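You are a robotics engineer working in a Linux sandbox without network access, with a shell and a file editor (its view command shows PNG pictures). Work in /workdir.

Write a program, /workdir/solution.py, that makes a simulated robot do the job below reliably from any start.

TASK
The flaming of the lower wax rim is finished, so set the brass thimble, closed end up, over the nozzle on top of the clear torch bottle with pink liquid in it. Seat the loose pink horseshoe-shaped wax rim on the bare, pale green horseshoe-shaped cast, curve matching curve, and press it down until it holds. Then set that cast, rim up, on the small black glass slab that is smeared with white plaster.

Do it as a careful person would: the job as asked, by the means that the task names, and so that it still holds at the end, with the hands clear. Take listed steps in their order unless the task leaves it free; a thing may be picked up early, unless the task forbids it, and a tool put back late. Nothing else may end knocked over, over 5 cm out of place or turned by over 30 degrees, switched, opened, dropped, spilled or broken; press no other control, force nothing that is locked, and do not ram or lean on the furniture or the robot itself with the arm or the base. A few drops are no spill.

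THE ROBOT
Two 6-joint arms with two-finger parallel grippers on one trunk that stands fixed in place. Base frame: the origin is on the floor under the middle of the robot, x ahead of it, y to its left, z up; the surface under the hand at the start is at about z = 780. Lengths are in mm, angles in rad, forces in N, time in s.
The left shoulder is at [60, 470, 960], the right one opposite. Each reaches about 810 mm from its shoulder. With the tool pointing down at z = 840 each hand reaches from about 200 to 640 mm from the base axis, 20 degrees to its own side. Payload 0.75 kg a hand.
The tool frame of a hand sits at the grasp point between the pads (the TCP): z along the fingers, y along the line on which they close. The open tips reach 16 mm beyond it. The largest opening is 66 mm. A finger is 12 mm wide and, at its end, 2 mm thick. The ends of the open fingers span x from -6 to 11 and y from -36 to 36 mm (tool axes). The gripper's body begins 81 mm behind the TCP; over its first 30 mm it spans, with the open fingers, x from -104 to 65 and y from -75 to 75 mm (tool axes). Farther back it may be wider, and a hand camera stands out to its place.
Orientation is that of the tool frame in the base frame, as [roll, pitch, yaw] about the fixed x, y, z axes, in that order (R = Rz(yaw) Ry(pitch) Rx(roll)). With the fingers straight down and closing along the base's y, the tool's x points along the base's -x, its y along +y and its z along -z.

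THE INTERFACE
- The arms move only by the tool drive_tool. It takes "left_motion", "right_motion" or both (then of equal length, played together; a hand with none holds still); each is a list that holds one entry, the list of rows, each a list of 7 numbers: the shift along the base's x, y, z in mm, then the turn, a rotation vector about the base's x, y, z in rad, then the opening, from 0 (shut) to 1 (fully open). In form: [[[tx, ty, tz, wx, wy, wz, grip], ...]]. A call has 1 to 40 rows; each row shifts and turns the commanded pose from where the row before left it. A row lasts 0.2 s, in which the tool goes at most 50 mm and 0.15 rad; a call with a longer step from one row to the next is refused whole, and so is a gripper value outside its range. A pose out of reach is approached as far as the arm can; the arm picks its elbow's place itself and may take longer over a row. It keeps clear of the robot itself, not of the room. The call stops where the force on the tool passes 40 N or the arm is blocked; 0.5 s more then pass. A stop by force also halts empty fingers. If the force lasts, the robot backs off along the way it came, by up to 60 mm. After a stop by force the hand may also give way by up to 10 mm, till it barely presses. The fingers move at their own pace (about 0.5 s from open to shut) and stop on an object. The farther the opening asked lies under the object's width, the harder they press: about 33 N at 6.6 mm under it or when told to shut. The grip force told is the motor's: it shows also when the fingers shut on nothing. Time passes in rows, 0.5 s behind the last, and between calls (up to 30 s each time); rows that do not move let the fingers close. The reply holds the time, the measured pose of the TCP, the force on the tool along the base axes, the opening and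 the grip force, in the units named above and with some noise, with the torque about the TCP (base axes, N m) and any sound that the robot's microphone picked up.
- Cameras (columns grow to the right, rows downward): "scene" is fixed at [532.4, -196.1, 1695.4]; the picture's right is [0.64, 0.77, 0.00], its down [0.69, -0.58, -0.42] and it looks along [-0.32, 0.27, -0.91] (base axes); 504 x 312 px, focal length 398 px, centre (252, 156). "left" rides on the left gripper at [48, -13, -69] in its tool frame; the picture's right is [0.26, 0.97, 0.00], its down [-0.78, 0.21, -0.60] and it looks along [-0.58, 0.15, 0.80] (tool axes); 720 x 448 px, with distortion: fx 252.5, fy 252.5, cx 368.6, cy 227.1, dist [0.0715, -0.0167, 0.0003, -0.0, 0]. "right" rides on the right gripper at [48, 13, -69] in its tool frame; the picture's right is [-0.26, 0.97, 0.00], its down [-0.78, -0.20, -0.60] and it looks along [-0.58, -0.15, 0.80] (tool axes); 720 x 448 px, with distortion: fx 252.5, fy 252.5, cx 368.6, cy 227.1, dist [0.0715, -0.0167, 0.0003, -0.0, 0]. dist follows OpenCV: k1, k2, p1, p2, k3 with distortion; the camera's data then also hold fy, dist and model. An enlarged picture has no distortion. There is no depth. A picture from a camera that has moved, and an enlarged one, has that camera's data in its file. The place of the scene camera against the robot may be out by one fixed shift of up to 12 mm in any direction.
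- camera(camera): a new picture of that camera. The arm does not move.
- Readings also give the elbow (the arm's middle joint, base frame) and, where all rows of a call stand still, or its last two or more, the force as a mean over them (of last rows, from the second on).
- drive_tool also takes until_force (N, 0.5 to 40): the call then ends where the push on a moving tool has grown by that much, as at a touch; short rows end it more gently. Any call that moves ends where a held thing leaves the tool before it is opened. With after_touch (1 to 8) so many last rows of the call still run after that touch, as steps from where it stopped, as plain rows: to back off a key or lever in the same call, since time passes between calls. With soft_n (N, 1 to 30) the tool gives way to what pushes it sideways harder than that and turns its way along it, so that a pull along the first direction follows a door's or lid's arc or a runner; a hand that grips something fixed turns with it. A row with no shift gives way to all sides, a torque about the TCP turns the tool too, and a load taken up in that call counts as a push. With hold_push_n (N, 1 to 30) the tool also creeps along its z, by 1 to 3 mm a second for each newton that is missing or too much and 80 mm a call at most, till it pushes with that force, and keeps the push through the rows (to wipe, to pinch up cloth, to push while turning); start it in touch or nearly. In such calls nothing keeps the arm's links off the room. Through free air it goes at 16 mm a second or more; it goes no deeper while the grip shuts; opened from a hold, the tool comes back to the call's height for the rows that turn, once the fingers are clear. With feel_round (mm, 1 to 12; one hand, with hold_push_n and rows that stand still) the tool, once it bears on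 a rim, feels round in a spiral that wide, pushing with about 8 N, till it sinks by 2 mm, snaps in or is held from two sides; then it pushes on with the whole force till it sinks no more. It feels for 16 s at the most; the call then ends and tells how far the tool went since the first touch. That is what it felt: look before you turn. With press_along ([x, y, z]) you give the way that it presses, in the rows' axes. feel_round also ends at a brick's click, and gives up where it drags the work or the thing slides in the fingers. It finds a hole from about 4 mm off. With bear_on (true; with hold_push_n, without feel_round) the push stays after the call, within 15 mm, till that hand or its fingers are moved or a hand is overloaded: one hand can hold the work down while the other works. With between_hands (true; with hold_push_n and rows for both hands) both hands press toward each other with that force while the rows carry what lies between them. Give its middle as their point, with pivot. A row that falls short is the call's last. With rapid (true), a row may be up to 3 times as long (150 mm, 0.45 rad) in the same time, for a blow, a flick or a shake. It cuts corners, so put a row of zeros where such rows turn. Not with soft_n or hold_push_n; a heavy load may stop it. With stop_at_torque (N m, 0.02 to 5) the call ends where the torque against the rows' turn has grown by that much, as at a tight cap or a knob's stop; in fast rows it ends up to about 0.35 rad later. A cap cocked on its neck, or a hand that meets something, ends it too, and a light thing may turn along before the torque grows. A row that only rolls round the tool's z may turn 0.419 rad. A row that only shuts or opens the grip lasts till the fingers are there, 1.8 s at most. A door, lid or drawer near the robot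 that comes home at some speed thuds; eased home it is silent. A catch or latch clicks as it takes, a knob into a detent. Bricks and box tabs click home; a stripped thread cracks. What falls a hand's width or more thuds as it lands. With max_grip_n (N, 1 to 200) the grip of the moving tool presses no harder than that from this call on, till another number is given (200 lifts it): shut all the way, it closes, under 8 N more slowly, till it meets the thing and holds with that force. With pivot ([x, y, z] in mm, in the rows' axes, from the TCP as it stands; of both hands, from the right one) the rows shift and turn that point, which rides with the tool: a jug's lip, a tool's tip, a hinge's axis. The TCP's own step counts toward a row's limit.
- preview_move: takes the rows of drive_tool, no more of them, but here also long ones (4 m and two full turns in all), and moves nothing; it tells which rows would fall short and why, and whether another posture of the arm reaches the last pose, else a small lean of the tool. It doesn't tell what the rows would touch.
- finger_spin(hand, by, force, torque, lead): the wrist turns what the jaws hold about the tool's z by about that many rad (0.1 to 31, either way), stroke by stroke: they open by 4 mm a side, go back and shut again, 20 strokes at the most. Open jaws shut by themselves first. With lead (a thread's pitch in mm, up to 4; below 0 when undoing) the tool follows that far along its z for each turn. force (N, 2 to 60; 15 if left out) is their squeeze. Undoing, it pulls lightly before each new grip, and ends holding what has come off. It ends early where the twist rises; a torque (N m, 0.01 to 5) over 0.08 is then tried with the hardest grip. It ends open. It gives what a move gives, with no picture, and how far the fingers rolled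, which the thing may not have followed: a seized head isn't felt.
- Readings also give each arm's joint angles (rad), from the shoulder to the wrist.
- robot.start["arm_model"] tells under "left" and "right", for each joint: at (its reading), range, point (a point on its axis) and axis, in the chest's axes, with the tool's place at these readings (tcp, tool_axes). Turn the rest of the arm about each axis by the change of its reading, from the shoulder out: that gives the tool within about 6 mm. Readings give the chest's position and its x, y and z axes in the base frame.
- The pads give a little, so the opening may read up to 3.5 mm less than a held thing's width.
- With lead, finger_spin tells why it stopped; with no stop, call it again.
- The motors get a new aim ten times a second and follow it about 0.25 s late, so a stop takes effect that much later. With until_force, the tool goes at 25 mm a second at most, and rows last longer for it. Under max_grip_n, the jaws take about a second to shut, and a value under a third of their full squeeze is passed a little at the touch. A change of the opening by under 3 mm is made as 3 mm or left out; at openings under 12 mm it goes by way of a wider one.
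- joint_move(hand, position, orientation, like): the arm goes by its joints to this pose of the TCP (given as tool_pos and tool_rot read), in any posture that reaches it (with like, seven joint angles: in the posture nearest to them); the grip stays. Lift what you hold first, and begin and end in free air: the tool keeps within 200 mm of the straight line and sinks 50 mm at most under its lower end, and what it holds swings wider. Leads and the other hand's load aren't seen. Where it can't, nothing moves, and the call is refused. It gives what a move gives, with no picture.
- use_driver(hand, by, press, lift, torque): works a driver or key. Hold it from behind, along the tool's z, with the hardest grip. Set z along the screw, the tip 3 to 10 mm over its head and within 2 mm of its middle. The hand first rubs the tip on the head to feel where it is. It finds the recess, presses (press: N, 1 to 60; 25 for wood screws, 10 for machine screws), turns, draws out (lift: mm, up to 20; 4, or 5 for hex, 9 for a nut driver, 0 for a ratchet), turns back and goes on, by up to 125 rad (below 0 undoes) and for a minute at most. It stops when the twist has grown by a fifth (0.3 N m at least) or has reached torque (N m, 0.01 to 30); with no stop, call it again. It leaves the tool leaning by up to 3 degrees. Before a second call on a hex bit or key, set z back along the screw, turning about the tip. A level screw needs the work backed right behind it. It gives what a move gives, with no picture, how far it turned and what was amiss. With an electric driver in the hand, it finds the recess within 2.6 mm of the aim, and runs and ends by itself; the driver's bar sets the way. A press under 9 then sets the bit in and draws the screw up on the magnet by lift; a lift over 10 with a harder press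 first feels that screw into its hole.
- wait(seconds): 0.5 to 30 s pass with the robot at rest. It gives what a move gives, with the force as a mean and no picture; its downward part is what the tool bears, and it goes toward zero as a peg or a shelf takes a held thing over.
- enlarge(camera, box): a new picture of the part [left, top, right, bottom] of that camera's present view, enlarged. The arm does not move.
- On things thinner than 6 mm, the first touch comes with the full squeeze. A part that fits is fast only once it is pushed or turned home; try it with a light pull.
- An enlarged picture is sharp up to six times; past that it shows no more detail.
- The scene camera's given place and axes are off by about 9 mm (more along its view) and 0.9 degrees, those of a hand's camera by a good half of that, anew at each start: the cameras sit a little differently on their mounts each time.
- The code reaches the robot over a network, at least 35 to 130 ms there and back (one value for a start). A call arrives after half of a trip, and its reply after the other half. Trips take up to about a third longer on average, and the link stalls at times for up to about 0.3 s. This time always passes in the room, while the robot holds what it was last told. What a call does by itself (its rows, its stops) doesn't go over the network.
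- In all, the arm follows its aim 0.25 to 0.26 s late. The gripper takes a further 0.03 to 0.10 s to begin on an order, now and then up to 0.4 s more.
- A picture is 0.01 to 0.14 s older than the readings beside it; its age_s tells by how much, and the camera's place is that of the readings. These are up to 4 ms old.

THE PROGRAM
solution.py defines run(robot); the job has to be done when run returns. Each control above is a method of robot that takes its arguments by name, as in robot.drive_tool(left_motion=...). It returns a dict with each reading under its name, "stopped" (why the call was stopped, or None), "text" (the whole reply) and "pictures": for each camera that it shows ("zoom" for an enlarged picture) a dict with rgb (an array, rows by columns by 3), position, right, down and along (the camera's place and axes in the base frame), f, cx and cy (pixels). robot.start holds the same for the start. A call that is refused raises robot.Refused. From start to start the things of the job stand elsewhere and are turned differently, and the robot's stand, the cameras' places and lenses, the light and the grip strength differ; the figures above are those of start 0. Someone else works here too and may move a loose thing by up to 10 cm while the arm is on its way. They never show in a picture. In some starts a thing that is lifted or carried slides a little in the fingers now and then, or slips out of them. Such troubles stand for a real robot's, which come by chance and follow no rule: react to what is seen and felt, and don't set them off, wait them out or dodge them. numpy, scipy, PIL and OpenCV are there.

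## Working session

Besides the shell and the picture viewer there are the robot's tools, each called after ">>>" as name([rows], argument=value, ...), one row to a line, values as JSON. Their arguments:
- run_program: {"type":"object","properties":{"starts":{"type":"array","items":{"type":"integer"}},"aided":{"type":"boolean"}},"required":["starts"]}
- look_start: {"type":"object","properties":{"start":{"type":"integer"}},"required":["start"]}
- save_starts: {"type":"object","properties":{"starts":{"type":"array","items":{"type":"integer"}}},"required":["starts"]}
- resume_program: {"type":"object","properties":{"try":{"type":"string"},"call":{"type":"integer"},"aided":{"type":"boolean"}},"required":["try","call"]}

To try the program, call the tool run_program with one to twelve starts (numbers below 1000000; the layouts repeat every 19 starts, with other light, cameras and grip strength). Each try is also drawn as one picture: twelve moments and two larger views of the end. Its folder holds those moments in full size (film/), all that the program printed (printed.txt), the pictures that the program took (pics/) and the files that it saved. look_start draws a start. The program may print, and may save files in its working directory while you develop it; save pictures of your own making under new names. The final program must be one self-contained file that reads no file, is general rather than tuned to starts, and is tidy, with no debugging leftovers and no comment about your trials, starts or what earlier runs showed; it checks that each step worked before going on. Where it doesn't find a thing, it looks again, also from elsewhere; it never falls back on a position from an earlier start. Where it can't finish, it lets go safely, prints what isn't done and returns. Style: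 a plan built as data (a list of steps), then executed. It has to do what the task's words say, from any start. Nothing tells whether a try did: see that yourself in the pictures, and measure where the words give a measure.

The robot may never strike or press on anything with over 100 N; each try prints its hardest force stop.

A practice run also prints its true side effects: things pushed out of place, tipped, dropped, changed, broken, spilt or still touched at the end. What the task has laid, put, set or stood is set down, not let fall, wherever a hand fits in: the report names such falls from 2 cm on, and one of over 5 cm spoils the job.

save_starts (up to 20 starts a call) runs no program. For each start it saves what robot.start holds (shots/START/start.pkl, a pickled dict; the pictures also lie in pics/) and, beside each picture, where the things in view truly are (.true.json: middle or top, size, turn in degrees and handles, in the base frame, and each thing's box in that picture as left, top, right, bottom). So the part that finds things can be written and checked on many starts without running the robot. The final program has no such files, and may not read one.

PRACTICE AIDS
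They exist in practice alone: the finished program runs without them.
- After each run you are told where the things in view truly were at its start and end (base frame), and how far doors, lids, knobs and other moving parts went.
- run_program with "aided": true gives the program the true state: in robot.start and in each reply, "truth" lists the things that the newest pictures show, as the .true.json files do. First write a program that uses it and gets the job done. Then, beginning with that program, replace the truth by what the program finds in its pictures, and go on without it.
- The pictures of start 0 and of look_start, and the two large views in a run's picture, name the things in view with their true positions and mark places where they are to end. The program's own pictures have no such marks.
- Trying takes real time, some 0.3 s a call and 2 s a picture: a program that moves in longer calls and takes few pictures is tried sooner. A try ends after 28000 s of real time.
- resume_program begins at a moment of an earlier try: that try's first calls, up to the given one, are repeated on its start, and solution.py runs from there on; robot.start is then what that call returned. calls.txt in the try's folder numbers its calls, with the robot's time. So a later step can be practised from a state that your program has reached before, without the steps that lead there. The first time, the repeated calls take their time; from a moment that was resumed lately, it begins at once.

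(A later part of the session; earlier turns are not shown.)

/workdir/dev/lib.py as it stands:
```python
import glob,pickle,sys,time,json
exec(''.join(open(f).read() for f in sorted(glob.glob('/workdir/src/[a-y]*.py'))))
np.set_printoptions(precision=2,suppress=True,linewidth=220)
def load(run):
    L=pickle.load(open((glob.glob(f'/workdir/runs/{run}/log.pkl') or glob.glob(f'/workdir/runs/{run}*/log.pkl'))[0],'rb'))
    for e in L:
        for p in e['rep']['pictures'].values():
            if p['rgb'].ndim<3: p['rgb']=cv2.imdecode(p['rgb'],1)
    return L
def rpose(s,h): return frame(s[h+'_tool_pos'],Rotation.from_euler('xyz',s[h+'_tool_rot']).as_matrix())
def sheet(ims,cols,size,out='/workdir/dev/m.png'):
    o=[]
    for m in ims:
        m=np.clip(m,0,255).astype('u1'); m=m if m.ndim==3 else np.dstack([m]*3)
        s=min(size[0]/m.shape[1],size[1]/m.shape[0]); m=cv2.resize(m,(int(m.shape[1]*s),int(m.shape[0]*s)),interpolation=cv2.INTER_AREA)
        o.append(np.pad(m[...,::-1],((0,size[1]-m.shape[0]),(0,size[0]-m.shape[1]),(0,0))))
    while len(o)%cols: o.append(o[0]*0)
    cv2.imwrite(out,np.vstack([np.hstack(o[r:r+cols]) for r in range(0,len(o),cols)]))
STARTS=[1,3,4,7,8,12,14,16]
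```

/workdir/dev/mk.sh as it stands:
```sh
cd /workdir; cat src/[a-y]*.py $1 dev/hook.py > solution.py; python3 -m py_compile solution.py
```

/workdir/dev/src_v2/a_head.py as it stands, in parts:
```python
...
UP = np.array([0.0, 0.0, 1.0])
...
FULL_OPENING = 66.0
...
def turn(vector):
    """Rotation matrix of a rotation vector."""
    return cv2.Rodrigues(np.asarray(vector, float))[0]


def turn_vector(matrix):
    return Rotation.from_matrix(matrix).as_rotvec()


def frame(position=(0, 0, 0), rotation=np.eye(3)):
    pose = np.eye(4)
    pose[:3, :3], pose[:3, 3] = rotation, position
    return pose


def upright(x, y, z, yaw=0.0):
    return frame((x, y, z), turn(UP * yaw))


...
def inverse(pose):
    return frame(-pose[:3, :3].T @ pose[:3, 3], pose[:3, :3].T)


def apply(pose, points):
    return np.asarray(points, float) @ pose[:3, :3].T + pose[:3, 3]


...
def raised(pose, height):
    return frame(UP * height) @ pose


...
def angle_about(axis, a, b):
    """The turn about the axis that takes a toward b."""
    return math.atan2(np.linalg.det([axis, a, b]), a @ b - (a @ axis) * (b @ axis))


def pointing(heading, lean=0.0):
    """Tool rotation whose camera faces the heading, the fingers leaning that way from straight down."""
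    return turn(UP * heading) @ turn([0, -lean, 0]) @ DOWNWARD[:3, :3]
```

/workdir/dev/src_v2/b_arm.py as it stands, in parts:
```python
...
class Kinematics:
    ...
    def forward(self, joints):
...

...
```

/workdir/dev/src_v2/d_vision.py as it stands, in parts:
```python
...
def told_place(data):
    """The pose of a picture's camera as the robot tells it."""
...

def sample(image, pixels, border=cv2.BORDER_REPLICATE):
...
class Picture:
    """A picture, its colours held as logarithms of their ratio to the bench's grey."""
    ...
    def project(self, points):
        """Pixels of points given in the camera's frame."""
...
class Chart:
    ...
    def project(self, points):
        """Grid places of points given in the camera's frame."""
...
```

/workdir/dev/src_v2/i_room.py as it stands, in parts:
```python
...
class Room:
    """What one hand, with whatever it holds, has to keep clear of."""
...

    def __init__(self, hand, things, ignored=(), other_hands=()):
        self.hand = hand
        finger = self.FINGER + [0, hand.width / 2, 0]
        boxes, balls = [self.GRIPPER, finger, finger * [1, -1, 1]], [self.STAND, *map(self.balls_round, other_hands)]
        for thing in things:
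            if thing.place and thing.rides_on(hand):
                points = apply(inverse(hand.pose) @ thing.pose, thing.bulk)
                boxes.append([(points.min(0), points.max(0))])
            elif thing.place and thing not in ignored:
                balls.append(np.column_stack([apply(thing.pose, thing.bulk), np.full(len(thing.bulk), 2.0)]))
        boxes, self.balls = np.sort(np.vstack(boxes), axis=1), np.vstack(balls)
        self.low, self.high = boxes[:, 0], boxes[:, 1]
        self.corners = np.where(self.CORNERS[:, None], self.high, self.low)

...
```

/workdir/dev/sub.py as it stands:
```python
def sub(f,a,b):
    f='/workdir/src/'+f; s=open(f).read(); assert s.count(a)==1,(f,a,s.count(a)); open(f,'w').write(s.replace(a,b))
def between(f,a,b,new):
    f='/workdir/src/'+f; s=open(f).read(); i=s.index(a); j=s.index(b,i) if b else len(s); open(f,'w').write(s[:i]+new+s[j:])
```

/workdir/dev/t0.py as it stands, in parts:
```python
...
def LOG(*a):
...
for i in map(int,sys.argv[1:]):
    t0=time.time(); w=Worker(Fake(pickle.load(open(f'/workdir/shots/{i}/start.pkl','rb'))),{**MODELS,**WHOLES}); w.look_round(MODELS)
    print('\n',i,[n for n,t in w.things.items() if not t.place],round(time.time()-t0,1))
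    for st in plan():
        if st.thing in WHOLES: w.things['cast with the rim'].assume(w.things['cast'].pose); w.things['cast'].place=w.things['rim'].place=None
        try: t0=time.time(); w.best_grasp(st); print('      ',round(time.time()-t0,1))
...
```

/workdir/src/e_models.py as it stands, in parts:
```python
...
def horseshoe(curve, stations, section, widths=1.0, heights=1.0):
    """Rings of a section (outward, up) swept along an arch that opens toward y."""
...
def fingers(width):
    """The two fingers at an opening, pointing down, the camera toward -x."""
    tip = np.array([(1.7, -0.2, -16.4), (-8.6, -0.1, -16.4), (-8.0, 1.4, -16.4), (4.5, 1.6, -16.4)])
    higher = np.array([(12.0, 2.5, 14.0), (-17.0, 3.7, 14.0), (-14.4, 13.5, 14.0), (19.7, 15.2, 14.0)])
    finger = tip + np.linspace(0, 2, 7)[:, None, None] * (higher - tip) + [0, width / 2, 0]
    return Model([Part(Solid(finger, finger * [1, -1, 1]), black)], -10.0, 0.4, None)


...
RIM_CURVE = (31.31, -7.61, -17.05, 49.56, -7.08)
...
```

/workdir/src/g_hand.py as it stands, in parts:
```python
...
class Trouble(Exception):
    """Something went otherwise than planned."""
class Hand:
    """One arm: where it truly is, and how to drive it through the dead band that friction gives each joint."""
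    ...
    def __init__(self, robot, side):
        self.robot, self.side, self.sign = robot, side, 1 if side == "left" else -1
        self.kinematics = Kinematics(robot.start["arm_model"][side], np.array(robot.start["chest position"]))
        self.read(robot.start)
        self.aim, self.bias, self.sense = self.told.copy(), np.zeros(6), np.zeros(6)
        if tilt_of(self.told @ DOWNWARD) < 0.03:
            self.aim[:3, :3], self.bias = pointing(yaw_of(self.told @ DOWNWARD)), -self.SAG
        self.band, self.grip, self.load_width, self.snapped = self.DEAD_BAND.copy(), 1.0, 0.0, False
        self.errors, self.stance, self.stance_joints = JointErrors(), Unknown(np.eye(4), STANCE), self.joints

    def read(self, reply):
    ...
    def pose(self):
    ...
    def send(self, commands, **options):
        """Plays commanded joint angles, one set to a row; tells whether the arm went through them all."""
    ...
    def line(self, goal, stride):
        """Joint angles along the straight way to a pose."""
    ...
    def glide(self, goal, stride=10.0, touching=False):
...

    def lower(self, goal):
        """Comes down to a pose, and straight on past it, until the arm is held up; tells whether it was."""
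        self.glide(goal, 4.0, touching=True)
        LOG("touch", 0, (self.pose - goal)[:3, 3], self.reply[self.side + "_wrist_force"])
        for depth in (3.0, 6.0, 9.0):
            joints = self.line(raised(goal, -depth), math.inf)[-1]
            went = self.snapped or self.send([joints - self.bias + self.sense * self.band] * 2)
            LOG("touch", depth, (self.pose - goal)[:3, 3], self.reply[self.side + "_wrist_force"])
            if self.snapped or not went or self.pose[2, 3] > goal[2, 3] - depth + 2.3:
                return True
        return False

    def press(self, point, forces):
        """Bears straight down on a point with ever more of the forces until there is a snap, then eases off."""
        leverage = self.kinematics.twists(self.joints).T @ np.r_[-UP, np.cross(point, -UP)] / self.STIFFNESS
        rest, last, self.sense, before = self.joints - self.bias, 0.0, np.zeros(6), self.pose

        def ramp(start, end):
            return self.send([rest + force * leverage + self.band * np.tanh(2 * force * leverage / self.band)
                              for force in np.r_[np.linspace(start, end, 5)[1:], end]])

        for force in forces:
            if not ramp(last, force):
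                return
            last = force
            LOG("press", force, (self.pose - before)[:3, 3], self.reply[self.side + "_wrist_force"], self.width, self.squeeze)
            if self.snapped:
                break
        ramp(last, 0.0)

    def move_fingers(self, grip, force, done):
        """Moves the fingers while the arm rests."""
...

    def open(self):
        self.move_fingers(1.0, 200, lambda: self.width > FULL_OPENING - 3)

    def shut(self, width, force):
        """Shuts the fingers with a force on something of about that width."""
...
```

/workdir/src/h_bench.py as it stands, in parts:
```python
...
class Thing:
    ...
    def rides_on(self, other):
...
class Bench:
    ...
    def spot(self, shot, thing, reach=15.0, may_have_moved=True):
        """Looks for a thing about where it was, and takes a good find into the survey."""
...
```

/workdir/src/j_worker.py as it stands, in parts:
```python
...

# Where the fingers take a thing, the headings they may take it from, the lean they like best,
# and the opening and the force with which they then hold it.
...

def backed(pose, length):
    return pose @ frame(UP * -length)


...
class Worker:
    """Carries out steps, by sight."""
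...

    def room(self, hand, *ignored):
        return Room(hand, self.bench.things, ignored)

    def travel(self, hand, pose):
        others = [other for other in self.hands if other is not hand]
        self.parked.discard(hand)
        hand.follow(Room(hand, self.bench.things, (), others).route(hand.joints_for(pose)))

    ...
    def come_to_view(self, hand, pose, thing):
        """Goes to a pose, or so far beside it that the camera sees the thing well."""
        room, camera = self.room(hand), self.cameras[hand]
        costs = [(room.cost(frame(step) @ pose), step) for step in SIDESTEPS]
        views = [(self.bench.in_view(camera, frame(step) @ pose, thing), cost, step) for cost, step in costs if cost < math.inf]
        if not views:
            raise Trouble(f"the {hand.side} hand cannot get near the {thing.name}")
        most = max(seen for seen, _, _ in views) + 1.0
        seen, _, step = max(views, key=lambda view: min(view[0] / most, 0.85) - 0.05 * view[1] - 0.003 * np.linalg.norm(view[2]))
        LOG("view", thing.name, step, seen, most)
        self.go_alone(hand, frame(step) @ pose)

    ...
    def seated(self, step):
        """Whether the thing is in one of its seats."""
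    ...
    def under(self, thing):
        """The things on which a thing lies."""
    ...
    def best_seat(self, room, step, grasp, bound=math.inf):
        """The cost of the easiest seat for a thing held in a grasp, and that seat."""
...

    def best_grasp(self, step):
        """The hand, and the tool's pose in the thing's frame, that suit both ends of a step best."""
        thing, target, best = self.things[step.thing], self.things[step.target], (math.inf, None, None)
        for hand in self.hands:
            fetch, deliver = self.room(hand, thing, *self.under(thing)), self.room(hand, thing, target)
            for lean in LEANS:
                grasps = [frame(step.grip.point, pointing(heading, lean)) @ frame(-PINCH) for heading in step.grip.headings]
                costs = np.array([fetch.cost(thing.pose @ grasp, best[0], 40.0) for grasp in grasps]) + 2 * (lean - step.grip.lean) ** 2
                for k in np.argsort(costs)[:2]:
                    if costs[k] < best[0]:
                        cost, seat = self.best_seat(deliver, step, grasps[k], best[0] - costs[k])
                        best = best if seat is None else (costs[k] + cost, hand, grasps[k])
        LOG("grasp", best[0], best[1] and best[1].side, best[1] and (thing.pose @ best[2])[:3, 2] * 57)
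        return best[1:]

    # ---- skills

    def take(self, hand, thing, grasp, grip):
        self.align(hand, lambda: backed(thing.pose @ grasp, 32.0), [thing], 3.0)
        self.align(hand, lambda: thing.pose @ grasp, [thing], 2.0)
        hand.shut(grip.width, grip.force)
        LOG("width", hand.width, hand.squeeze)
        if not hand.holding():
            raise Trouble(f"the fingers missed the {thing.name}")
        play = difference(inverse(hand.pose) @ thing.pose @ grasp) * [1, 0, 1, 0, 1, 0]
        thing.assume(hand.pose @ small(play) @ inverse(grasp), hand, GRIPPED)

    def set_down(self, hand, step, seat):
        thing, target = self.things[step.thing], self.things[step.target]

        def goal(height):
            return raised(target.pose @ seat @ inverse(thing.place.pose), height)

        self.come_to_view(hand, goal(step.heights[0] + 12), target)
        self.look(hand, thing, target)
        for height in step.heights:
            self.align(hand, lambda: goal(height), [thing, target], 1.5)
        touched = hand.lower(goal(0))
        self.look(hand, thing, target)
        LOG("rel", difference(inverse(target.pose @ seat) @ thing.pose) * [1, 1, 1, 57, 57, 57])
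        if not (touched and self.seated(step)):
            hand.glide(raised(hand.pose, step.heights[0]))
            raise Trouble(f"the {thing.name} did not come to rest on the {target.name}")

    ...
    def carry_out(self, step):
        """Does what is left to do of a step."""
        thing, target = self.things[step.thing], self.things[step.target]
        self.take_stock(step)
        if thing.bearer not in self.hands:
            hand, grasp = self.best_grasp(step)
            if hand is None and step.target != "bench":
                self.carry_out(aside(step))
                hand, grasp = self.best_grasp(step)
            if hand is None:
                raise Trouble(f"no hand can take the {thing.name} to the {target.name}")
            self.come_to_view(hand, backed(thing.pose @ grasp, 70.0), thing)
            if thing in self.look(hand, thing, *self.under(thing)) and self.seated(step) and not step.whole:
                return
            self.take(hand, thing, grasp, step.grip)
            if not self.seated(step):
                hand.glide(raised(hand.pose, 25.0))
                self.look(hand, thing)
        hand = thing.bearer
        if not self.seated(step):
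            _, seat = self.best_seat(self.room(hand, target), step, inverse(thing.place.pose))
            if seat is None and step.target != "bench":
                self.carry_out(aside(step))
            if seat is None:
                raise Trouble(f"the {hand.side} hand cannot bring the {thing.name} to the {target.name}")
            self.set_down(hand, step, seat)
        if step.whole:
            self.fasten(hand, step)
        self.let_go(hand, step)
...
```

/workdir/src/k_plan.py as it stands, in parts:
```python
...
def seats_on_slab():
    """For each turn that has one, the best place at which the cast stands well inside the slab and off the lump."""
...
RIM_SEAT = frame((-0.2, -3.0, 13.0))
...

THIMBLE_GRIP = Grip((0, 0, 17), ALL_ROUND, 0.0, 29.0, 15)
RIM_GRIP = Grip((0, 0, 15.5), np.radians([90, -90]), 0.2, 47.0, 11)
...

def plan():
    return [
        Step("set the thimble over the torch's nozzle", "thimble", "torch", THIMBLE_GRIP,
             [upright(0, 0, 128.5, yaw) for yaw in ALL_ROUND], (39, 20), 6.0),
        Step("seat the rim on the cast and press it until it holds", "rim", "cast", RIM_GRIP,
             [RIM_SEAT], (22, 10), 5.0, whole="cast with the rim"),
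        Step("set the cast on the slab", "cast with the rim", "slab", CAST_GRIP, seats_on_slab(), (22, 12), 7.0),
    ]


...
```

View /workdir/dev/m.png

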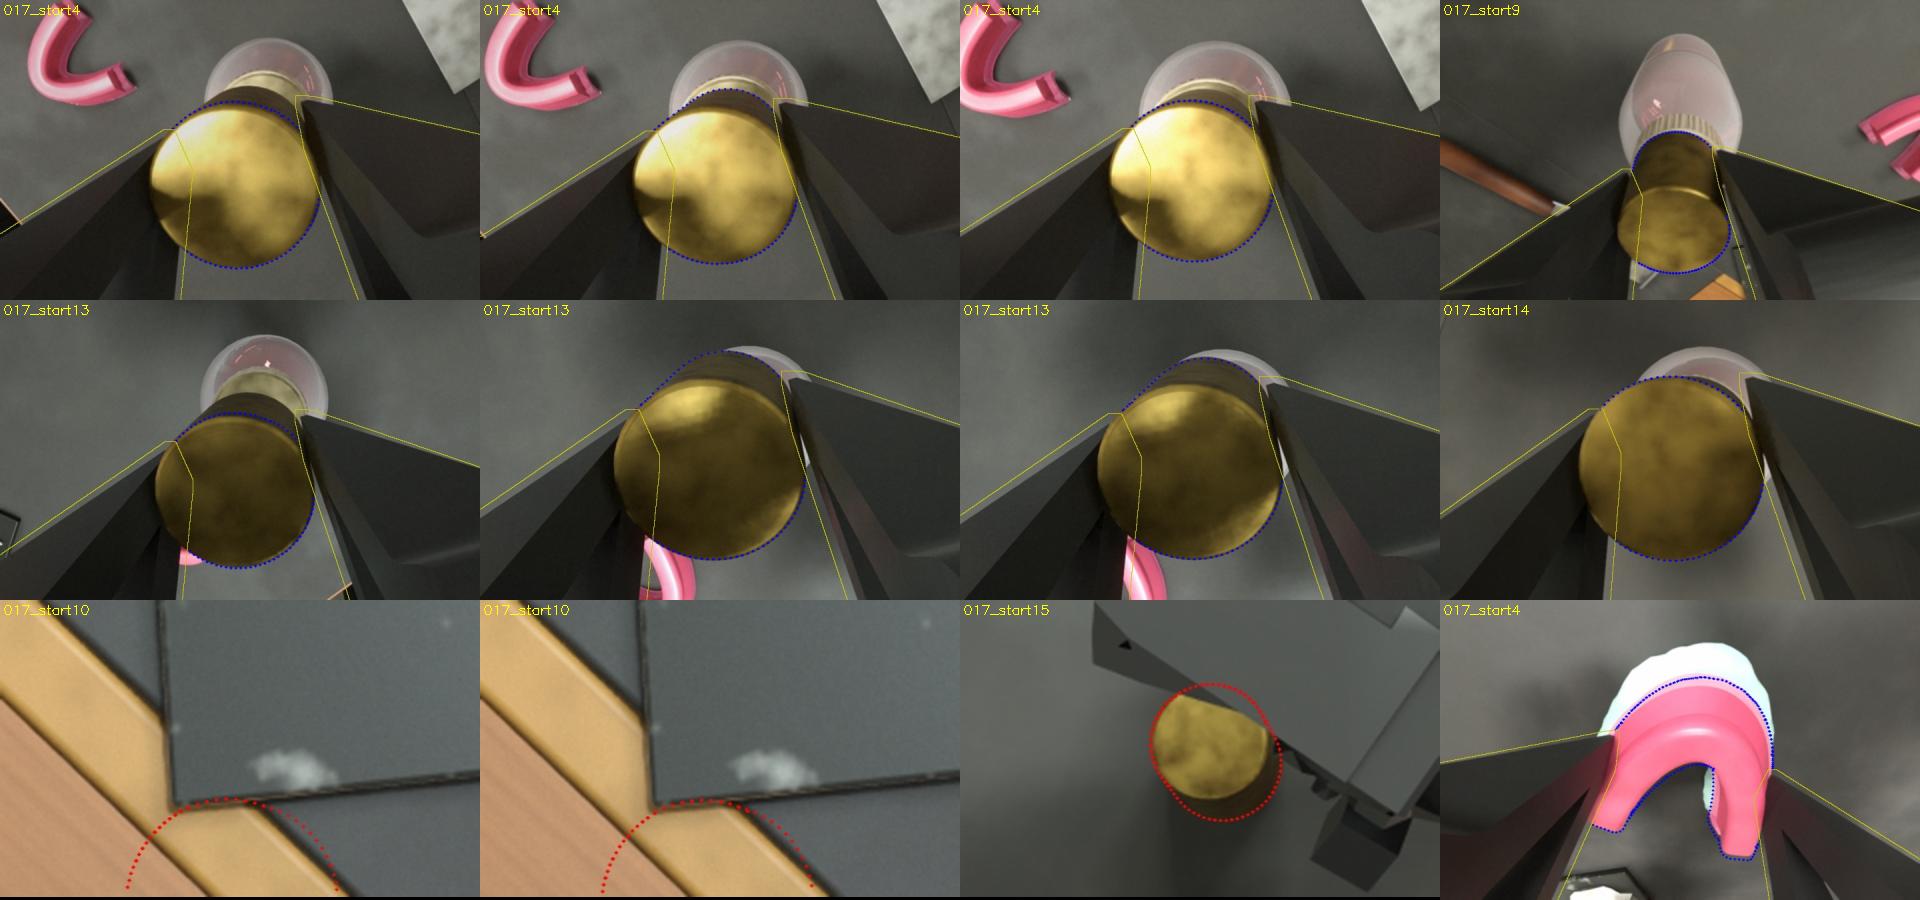

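```bash
cd /workdir/dev; cat > _t.py <<'E'
from lib import *
ims=[]
for i in (0,7):
    st=pickle.load(open(f'/workdir/shots/{i}/start.pkl','rb')); d=st['pictures']['scene']; P=Picture(d); eye=told_place(d)
    xs=np.arange(100,760,1.0); ys=np.arange(500,-500,-1.0); pts=np.stack(np.meshgrid(ys,xs[::-1],indexing='xy'),-1)
    W=np.dstack([pts[...,1],pts[...,0],np.full(pts.shape[:2],780.)]); im=sample(d['rgb'],P.project(apply(inverse(eye),W)),cv2.BORDER_CONSTANT).copy()
    for x in range(150,760,50): cv2.line(im,(0,759-x),(30,759-x),(255,255,0),1); cv2.putText(im,str(x),(32,763-x),0,.4,(255,255,0))
    for y in range(-400,500,100): cv2.putText(im,str(y),(490-y,650),0,.4,(255,255,0))
    ims.append(im)
sheet(ims,2,(800,530))
E
python3 _t.py
```

```text
(no output)
```

View /workdir/dev/m.png

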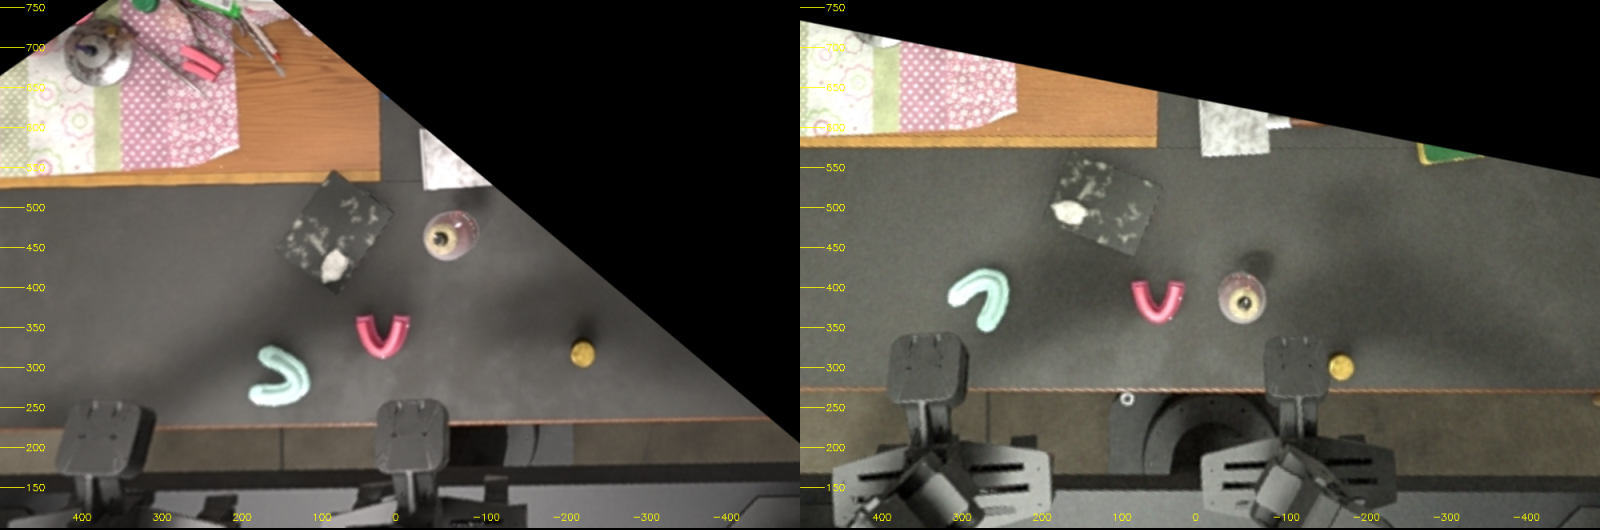

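```bash
cd /workdir/dev; python3 - <<'E'
from sub import *
f='g_hand.py'
between(f,'    def lower(','    def press(','''    def lower(self, goal):
        """Comes down to a pose and aims a little past it, so that what the hand holds comes to rest."""
        self.glide(goal, 4.0, touching=True)
        LOG("touch", 0, (self.pose - goal)[:3, 3], self.reply[self.side + "_wrist_force"])
        self.send([self.line(raised(goal, -2.8), math.inf)[-1] - self.bias + self.sense * self.band] * 2)
        LOG("touch", 3, (self.pose - goal)[:3, 3], self.reply[self.side + "_wrist_force"])

''')
sub(f,'''    def open(self):
        self.move_fingers(1.0, 200, lambda: self.width > FULL_OPENING - 3)
''','''    def open(self, opening=None):
        """Opens the fingers so far, or as far as they were before they shut."""
        self.opening = opening or self.opening
        if abs(self.width - self.opening) > 3 or self.grip == 0:
            self.move_fingers(self.opening / FULL_OPENING, 200, lambda: abs(self.width - self.opening) < 3)
''')
sub(f,"self.band, self.grip, self.load_width, self.snapped = self.DEAD_BAND.copy(), 1.0, 0.0, False","self.band, self.snapped = self.DEAD_BAND.copy(), False\n        self.grip, self.opening, self.load_width = 1.0, FULL_OPENING, 0.0")
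f='i_room.py'
sub(f,"def __init__(self, hand, things, ignored=(), other_hands=()):","def __init__(self, hand, width, things, other_hands=()):")
sub(f,"[0, hand.width / 2, 0]","[0, width / 2, 0]")
sub(f,'''            if thing.place and thing.rides_on(hand):''','''            if thing.rides_on(hand):''')
sub(f,"elif thing.place and thing not in ignored:","elif thing.place:")
f='j_worker.py'
between(f,'# Where the fingers take','def backed','''# The holds at which the fingers may take a thing (a point and a heading each), their leans with the best first,
# their opening beforehand, and the width and the force with which they then hold it.
Grip = namedtuple("Grip", "holds leans opening width force")

# A thing goes onto a target, into one of the seats given in the target's frame. It is carried by the first grip;
# the others serve to get it out of a tight spot. It comes down through the heights in turn and may end so many mm
# beside its seat. If the two make a whole, it is pressed home.
Step = namedtuple("Step", "words thing target grips seats heights tolerance whole", defaults=[None])

ALL_ROUND = np.radians(np.arange(0, 360, 15))
PINCH = np.array([1.0, 0.0, 11.0])
SIDESTEPS = [np.zeros(3)] + [turn(UP * angle) @ [radius, 0, 0] for radius in (30, 60) for angle in ALL_ROUND[::3]]
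WELL_INSIDE = 345.0
SPARE_SEATS = [upright(WELL_INSIDE + x, y, 0, yaw) for x in (0, 45) for y in range(-120, 161, 40) for yaw in ALL_ROUND[::3]]
LOOKOUTS = [(330, 130, 1030), (450, 250, 1030), (270, 330, 1030)]
PRESS_FORCES = (5, 9, 13, 17, 21, 25)
ATTEMPTS = 12


''')
sub(f,'''    def room(self, hand, *ignored):
        return Room(hand, self.bench.things, ignored)
''','''    def room(self, hand, ignored=(), width=None):
        return Room(hand, width or hand.width, [thing for thing in self.bench.things if thing not in ignored])
''')
sub(f,"Room(hand, self.bench.things, (), others)","Room(hand, hand.width, self.bench.things, others)")
sub(f,'''        costs = [(room.cost(frame(step) @ pose), step) for step in SIDESTEPS]
''','''        steps = [step for step in SIDESTEPS if step[0] > -1 or pose[0, 3] + step[0] > WELL_INSIDE]
        costs = [(room.cost(frame(step) @ pose), step) for step in steps]
''')
between(f,'    def best_grasp(','    # ---- skills','''    def best_grasp(self, step):
        """The hand, the grip and the tool's pose in the thing's frame that suit both ends of a step best."""
        thing, target, best = self.things[step.thing], self.things[step.target], (math.inf, None, None, None)
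        for grip in step.grips if step.target == "bench" else step.grips[:1]:
            for hand in self.hands:
                fetch = self.room(hand, [thing, *self.under(thing)], grip.opening)
                deliver = self.room(hand, [thing, target], grip.opening)
                for lean in grip.leans:
                    grasps = [frame(point, pointing(heading, lean)) @ frame(-PINCH) for point, heading in grip.holds]
                    costs = [fetch.cost(thing.pose @ grasp, best[0], 40.0) + 2 * (lean - grip.leans[0]) ** 2 for grasp in grasps]
                    for k in np.argsort(costs)[:2]:
                        if costs[k] < best[0]:
                            cost, seat = self.best_seat(deliver, step, grasps[k], best[0] - costs[k])
                            best = best if seat is None else (costs[k] + cost, hand, grip, grasps[k])
            if best[1]:
                break
        LOG("grasp", best[0], best[1] and (best[1].side, best[2].opening, (thing.pose @ best[3])[:3, 2] * 57))
        return best[1:]

''')
sub(f,'''    def take(self, hand, thing, grasp, grip):
''','''    def take(self, hand, thing, grip, grasp):
        hand.open(grip.opening)
''')
sub(f,"touched = hand.lower(goal(0))","hand.lower(goal(0))")
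sub(f,"if not (touched and self.seated(step)):","if not self.seated(step):")
s=open('/workdir/src/'+f).read().replace("hand, grasp = self.best_grasp(step)","hand, grip, grasp = self.best_grasp(step)").replace("self.take(hand, thing, grasp, step.grip)","self.take(hand, thing, grip, grasp)").replace("self.room(hand, target)","self.room(hand, [target])")
open('/workdir/src/'+f,'w').write(s)
f='k_plan.py'
between(f,'THIMBLE_GRIP = ','def plan','''

def thimble_grips():
    """Leaning so that the camera sees its side, else leaning back."""
    grip = Grip([(UP * 17, heading) for heading in ALL_ROUND], (0.1, 0.0, 0.25, 0.4, 0.55, 0.7), FULL_OPENING, 29.0, 15)
    return [grip, grip._replace(leans=(0.0, 0.3, 0.6, -0.3, -0.6), opening=46.0)]


def rim_grips(seat):
    """Across both arms of a rim that lies in this seat, else by its wall; softly, as wax cracks."""
    sides = (math.pi / 2, -math.pi / 2)
    wall = apply(seat, horseshoe(RIM_CURVE, (0.0, -0.75, 0.75), [(-1, 15.5), (0, 15.5)]))
    across = [(apply(seat, UP * 15.5), side) for side in sides]
    by_wall = [(middle, angle_about(UP, np.eye(3)[0], outer - middle) + side) for middle, outer in wall for side in sides]
    return [Grip(across, (0.2, 0.05, -0.1, -0.25, -0.4, 0.35, 0.5, 0.6, 0.75), FULL_OPENING, 47.0, 11),
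            Grip(by_wall, (0.0, 0.15, 0.3, -0.15, -0.3), 42.0, 14.0, 11)]


''')
sub(f,"THIMBLE_GRIP,","thimble_grips(),"); sub(f,'"cast", RIM_GRIP,','"cast", rim_grips(np.eye(4)),'); sub(f,"CAST_GRIP, seats_on_slab()","rim_grips(RIM_SEAT),\n             seats_on_slab()")
E
sed -i 's/\n\n\n\ndef thimble_grips/X/' ../src/k_plan.py; sed -n 15,60p ../src/k_plan.py
export OMP_NUM_THREADS=1; (python3 t0.py 0 1 2 3 4 5 6 7 8 9 > /tmp/a.txt 2>&1 &  python3 t0.py 10 11 12 13 14 15 16 17 18 > /tmp/b.txt 2>&1; wait); cat /tmp/a.txt /tmp/b.txt | sed "s/array//g; s/  */ /g; s/66.0, //g; s/\.[0-9][0-9]*\([],]\)/\1/g; s/\['cast with the rim'\]/@/" | tr '\n' ' ' | sed "s/\([0-9]* @\)/\n\1/g"
```

```text
        if margins.max() > 4.5:
            seats.append(upright(*places[margins.argmax()], SLAB_SIZE[2], yaw))
    return seats


RIM_SEAT = frame((-0.2, -3.0, 13.0))
MODELS = {"thimble": THIMBLE, "torch": TORCH, "rim": RIM, "cast": CAST, "slab": SLAB}
WHOLES = {"cast with the rim": joined(RIM, RIM_SEAT, CAST)}



def thimble_grips():
    """Leaning so that the camera sees its side, else leaning back."""
    grip = Grip([(UP * 17, heading) for heading in ALL_ROUND], (0.1, 0.0, 0.25, 0.4, 0.55, 0.7), FULL_OPENING, 29.0, 15)
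    return [grip, grip._replace(leans=(0.0, 0.3, 0.6, -0.3, -0.6), opening=46.0)]


def rim_grips(seat):
    """Across both arms of a rim that lies in this seat, else by its wall; softly, as wax cracks."""
    sides = (math.pi / 2, -math.pi / 2)
    wall = apply(seat, horseshoe(RIM_CURVE, (0.0, -0.75, 0.75), [(-1, 15.5), (0, 15.5)]))
    across = [(apply(seat, UP * 15.5), side) for side in sides]
    by_wall = [(middle, angle_about(UP, np.eye(3)[0], outer - middle) + side) for middle, outer in wall for side in sides]
    return [Grip(across, (0.2, 0.05, -0.1, -0.25, -0.4, 0.35, 0.5, 0.6, 0.75), FULL_OPENING, 47.0, 11),
            Grip(by_wall, (0.0, 0.15, 0.3, -0.15, -0.3), 42.0, 14.0, 11)]


def plan():
    return [
        Step("set the thimble over the torch's nozzle", "thimble", "torch", thimble_grips(),
             [upright(0, 0, 128.5, yaw) for yaw in ALL_ROUND], (39, 20), 6.0),
        Step("seat the rim on the cast and press it until it holds", "rim", "cast", rim_grips(np.eye(4)),
             [RIM_SEAT], (22, 10), 5.0, whole="cast with the rim"),
        Step("set the cast on the slab", "cast with the rim", "slab", rim_grips(RIM_SEAT),
             seats_on_slab(), (22, 12), 7.0),
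    ]


def run(robot):
    steps, worker = plan(), Worker(robot, {**MODELS, **WHOLES})
    worker.look_round(MODELS)
    left = worker.work_through(steps)
    if not left:
        left = worker.work_through([step for step in steps if not (step.whole or worker.still_holds(step))])
    for step in left:
        print("Not done:", step.words)
  
0 @ 10.8  grasp 0.41 ('right', ([-21, 5, -52])); 0.2  grasp 0.26 ('left', ([ 11, 0, -55])); 0.0  grasp 0.25 ('left', ([ -4, -19, -53])); 0.0   
1 @ 10.7  grasp 0.69 ('left', ([ 19, -22, -48])); 0.2  grasp 0.31 ('left', ([ -2, 0, -56])); 0.0  grasp 0.13 ('left', ([ 11, 2, -55])); 0.0   
2 @ 11.1  grasp 1.16 ('right', ([ 8.9 , 10, -55])); 0.2  grasp 0.28 ('left', ([ -2, -0, -56])); 0.0  grasp 0.28 ('left', ([ 6, -9, -55])); 0.0   
3 @ 11.5  grasp 0.58 ('right', ([ 13, -17, -52])); 0.2  grasp 0.62 ('left', ([ 27, -0, -50. ])); 0.0  grasp 0.09 ('left', ([ -2, -10, -55])); 0.0   
4 @ 10.2  grasp 0.79 ('right', ([ -1, 29, -48])); 0.4  grasp 0.17 ('left', ([ 11, -0, -55])); 0.0  grasp 0.8 ('left', ([-25, 9, -50])); 0.0   
5 @ 11.5  grasp 0.37 ('right', ([-18, 12, -52])); 0.3  grasp 0.11 ('left', ([ 2, 0, -56])); 0.0  grasp 0.07 ('left', ([ 2.8 , 0, -56])); 0.0   
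6 @ 11.0  grasp 1.02 ('right', ([ 14, -0.6 , -55])); 0.3  grasp 0.16 ('left', ([ 2, 0, -56])); 0.0  grasp 0.1 ('left', ([ -6, -8, -55])); 0.0   
7 @ 11.1  grasp 0.18 ('right', ([ -5, 12, -55])); 0.2  grasp inf None; 0.0  grasp 0.29 ('left', ([ 8, -7, -55])); 0.0   
8 @ 11.5  grasp 2.46 ('right', ([ 5, 29, -48])); 0.2  grasp 0.42 ('left', ([ 19, -0, -53])); 0.0  grasp 0.11 ('left', ([ -1, -2, -56])); 0.0   
9 @ 11.0  grasp 0.04 ('right', ([ -1, 5, -56])); 0.2  grasp 0.19 ('left', ([ 2, -0, -56])); 0.0  grasp 0.24 ('left', ([ 8, 17, -53])); 0.0   
10 @ 10.7  grasp 0.52 ('right', ([ 9, -20, -52])); 0.2  grasp 0.29 ('left', ([ 11, 0, -55])); 0.0  grasp 0.1 ('left', ([ -2, -11, -55])); 0.0   
11 @ 10.7  grasp 0.64 ('right', ([ 21.5 , -5, -52.5 ])); 0.2  grasp 0.12 ('left', ([ 2.9 , -0, -56])); 0.0  grasp 0.08 ('left', ([ -0, -11, -55])); 0.0   
12 @ 11.3  grasp 0.31 ('right', ([ -4, 3.3 , -56])); 0.4  grasp 2.85 ('left', ([ 32, 0, -47])); 0.0  grasp 0.12 ('left', ([ -5, -10, -55])); 0.0   
13 @ 11.0  grasp 0.61 ('right', ([ -7.4 , 20, -52])); 0.2  grasp 2.02 ('left', ([ 19, 0, -53])); 0.0  grasp 0.13 ('left', ([ -9, -6, -55])); 0.0   
14 @ 10.4  grasp 1.41 ('right', ([ 21, -4.6 , -52])); 0.2  grasp 0.17 ('left', ([ 11, 0, -55])); 0.0  grasp 0.1 ('left', ([ 8, 6, -55])); 0.0   
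15 @ 11.6  grasp 0.2 ('right', ([-14, 1, -55])); 0.4  grasp 0.33 ('left', ([ 5, 0, -56])); 0.0  grasp 0.04 ('left', ([ 10, -3, -55])); 0.0   
16 @ 11.5  grasp 0.7 ('right', ([-10, 19, -52])); 0.2  grasp 0.71 ('left', ([ 11, -0, -55])); 0.0  grasp 0.2 ('left', ([ 10, 4, -55])); 0.0   
17 @ 11.2  grasp 0.2 ('right', ([ -9, 10, -55])); 0.2  grasp 1.65 ('left', ([ 11, -0, -55])); 0.0  grasp 0.73 ('left', ([ 15, -12, -53])); 0.0   
18 @ 11.0  grasp 0.95 ('right', ([ -7, 11, -55])); 0.3  grasp 0.31 ('left', ([ -2, 0, -56])); 0.0  grasp 0.09 ('left', ([ 3.7 , -10, -55])); 0.0 
```

```bash
cd /workdir; cat > dev/fault.py <<'E'


# dev only: lets the load go at a chosen moment, to try the recovery
FAULTS = {325: [('thimble', 2, 0.2, None), ('rim', 2, 1.0, (0, 0, 0)), ('cast with the rim', 2, 0.7, None)],
          406: [('thimble', 2, 0.6, None), ('rim', 3, 1.0, (22, 10, 0)), ('cast with the rim', 3, 1.0, (0, 0, 0))],
          437: [('thimble', 4, 1.0, (0, 0, 0)), ('rim', 3, 1.0, (0, 0, 0)), ('cast with the rim', 3, 1.0, (-10, 45, 0))],
          381: [('thimble', 2, 0.3, None), ('rim', 'pull', 1.0, (0, 0, 0)), ('cast with the rim', 3, 1.0, (-35, -10, 0))],
          279: [('thimble', 2, 0.25, None), ('rim', 3, 1.0, (0, -55, 0))],
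          275: [('thimble', 3, 1.0, (10, 0, 0)), ('rim', 3, 1.0, (-12, 8, 0))]}
FS = dict(name=None, n=0, list=None, thing=None, w=None)
_take, _follow = Worker.take, Hand.follow
def take(self, hand, thing, *a):
    FS['name'] = None; _take(self, hand, thing, *a); FS.update(name=thing.name, n=0, w=self)
    if FS['list'] is None: FS['list'] = list(FAULTS.get(int([t for t in self.robot.start['truth'] if 'thimble' in t['name']][0]['centre'][0]), []))
def follow(self, path, touching=False):
    FS['n'] += self.grip == 0
    for f in FS['list'] or []:
        if f[0] == FS['name'] and self.grip == 0 and (f[1] == FS['n'] or f[1] == 'pull' and FS['w'].things['cast'].bearer):
            FS['list'].remove(f); k = max(int(len(path) * f[2]), 1)
            if f[3] is not None:
                _follow(self, path); _follow(self, self.line(frame(f[3]) @ self.pose, 10)); cmd = [self.joints - self.bias] * 3; grips = [1.0] * 3
            else:
                cmd = [j - self.bias for j in path[:k + 3]]; grips = [0.0] * k + [min((self.width + 16) / 66, 1)] * 3
            rows, last = [], self.aim
            for c, g in zip(cmd, grips):
                a = self.kinematics.forward(c); rows.append([float(v) for v in np.r_[a[:3, 3] - last[:3, 3], turn_vector(a[:3, :3] @ last[:3, :3].T).clip(-.085, .085), g]]); last = frame(a[:3, 3], turn(rows[-1][3:6]) @ last[:3, :3])
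            self.read(self.robot.drive_tool(**{self.side + '_motion': [rows]}, max_grip_n=200)); self.aim = last
            LOG('TEXT', 'FAULT', f, self.pose[:3, 3])
            raise Trouble('injected')
    _follow(self, path, touching)
Worker.take, Hand.follow = take, follow
E
bash dev/mk.sh dev/fault.py
```

```text
(no output)
```

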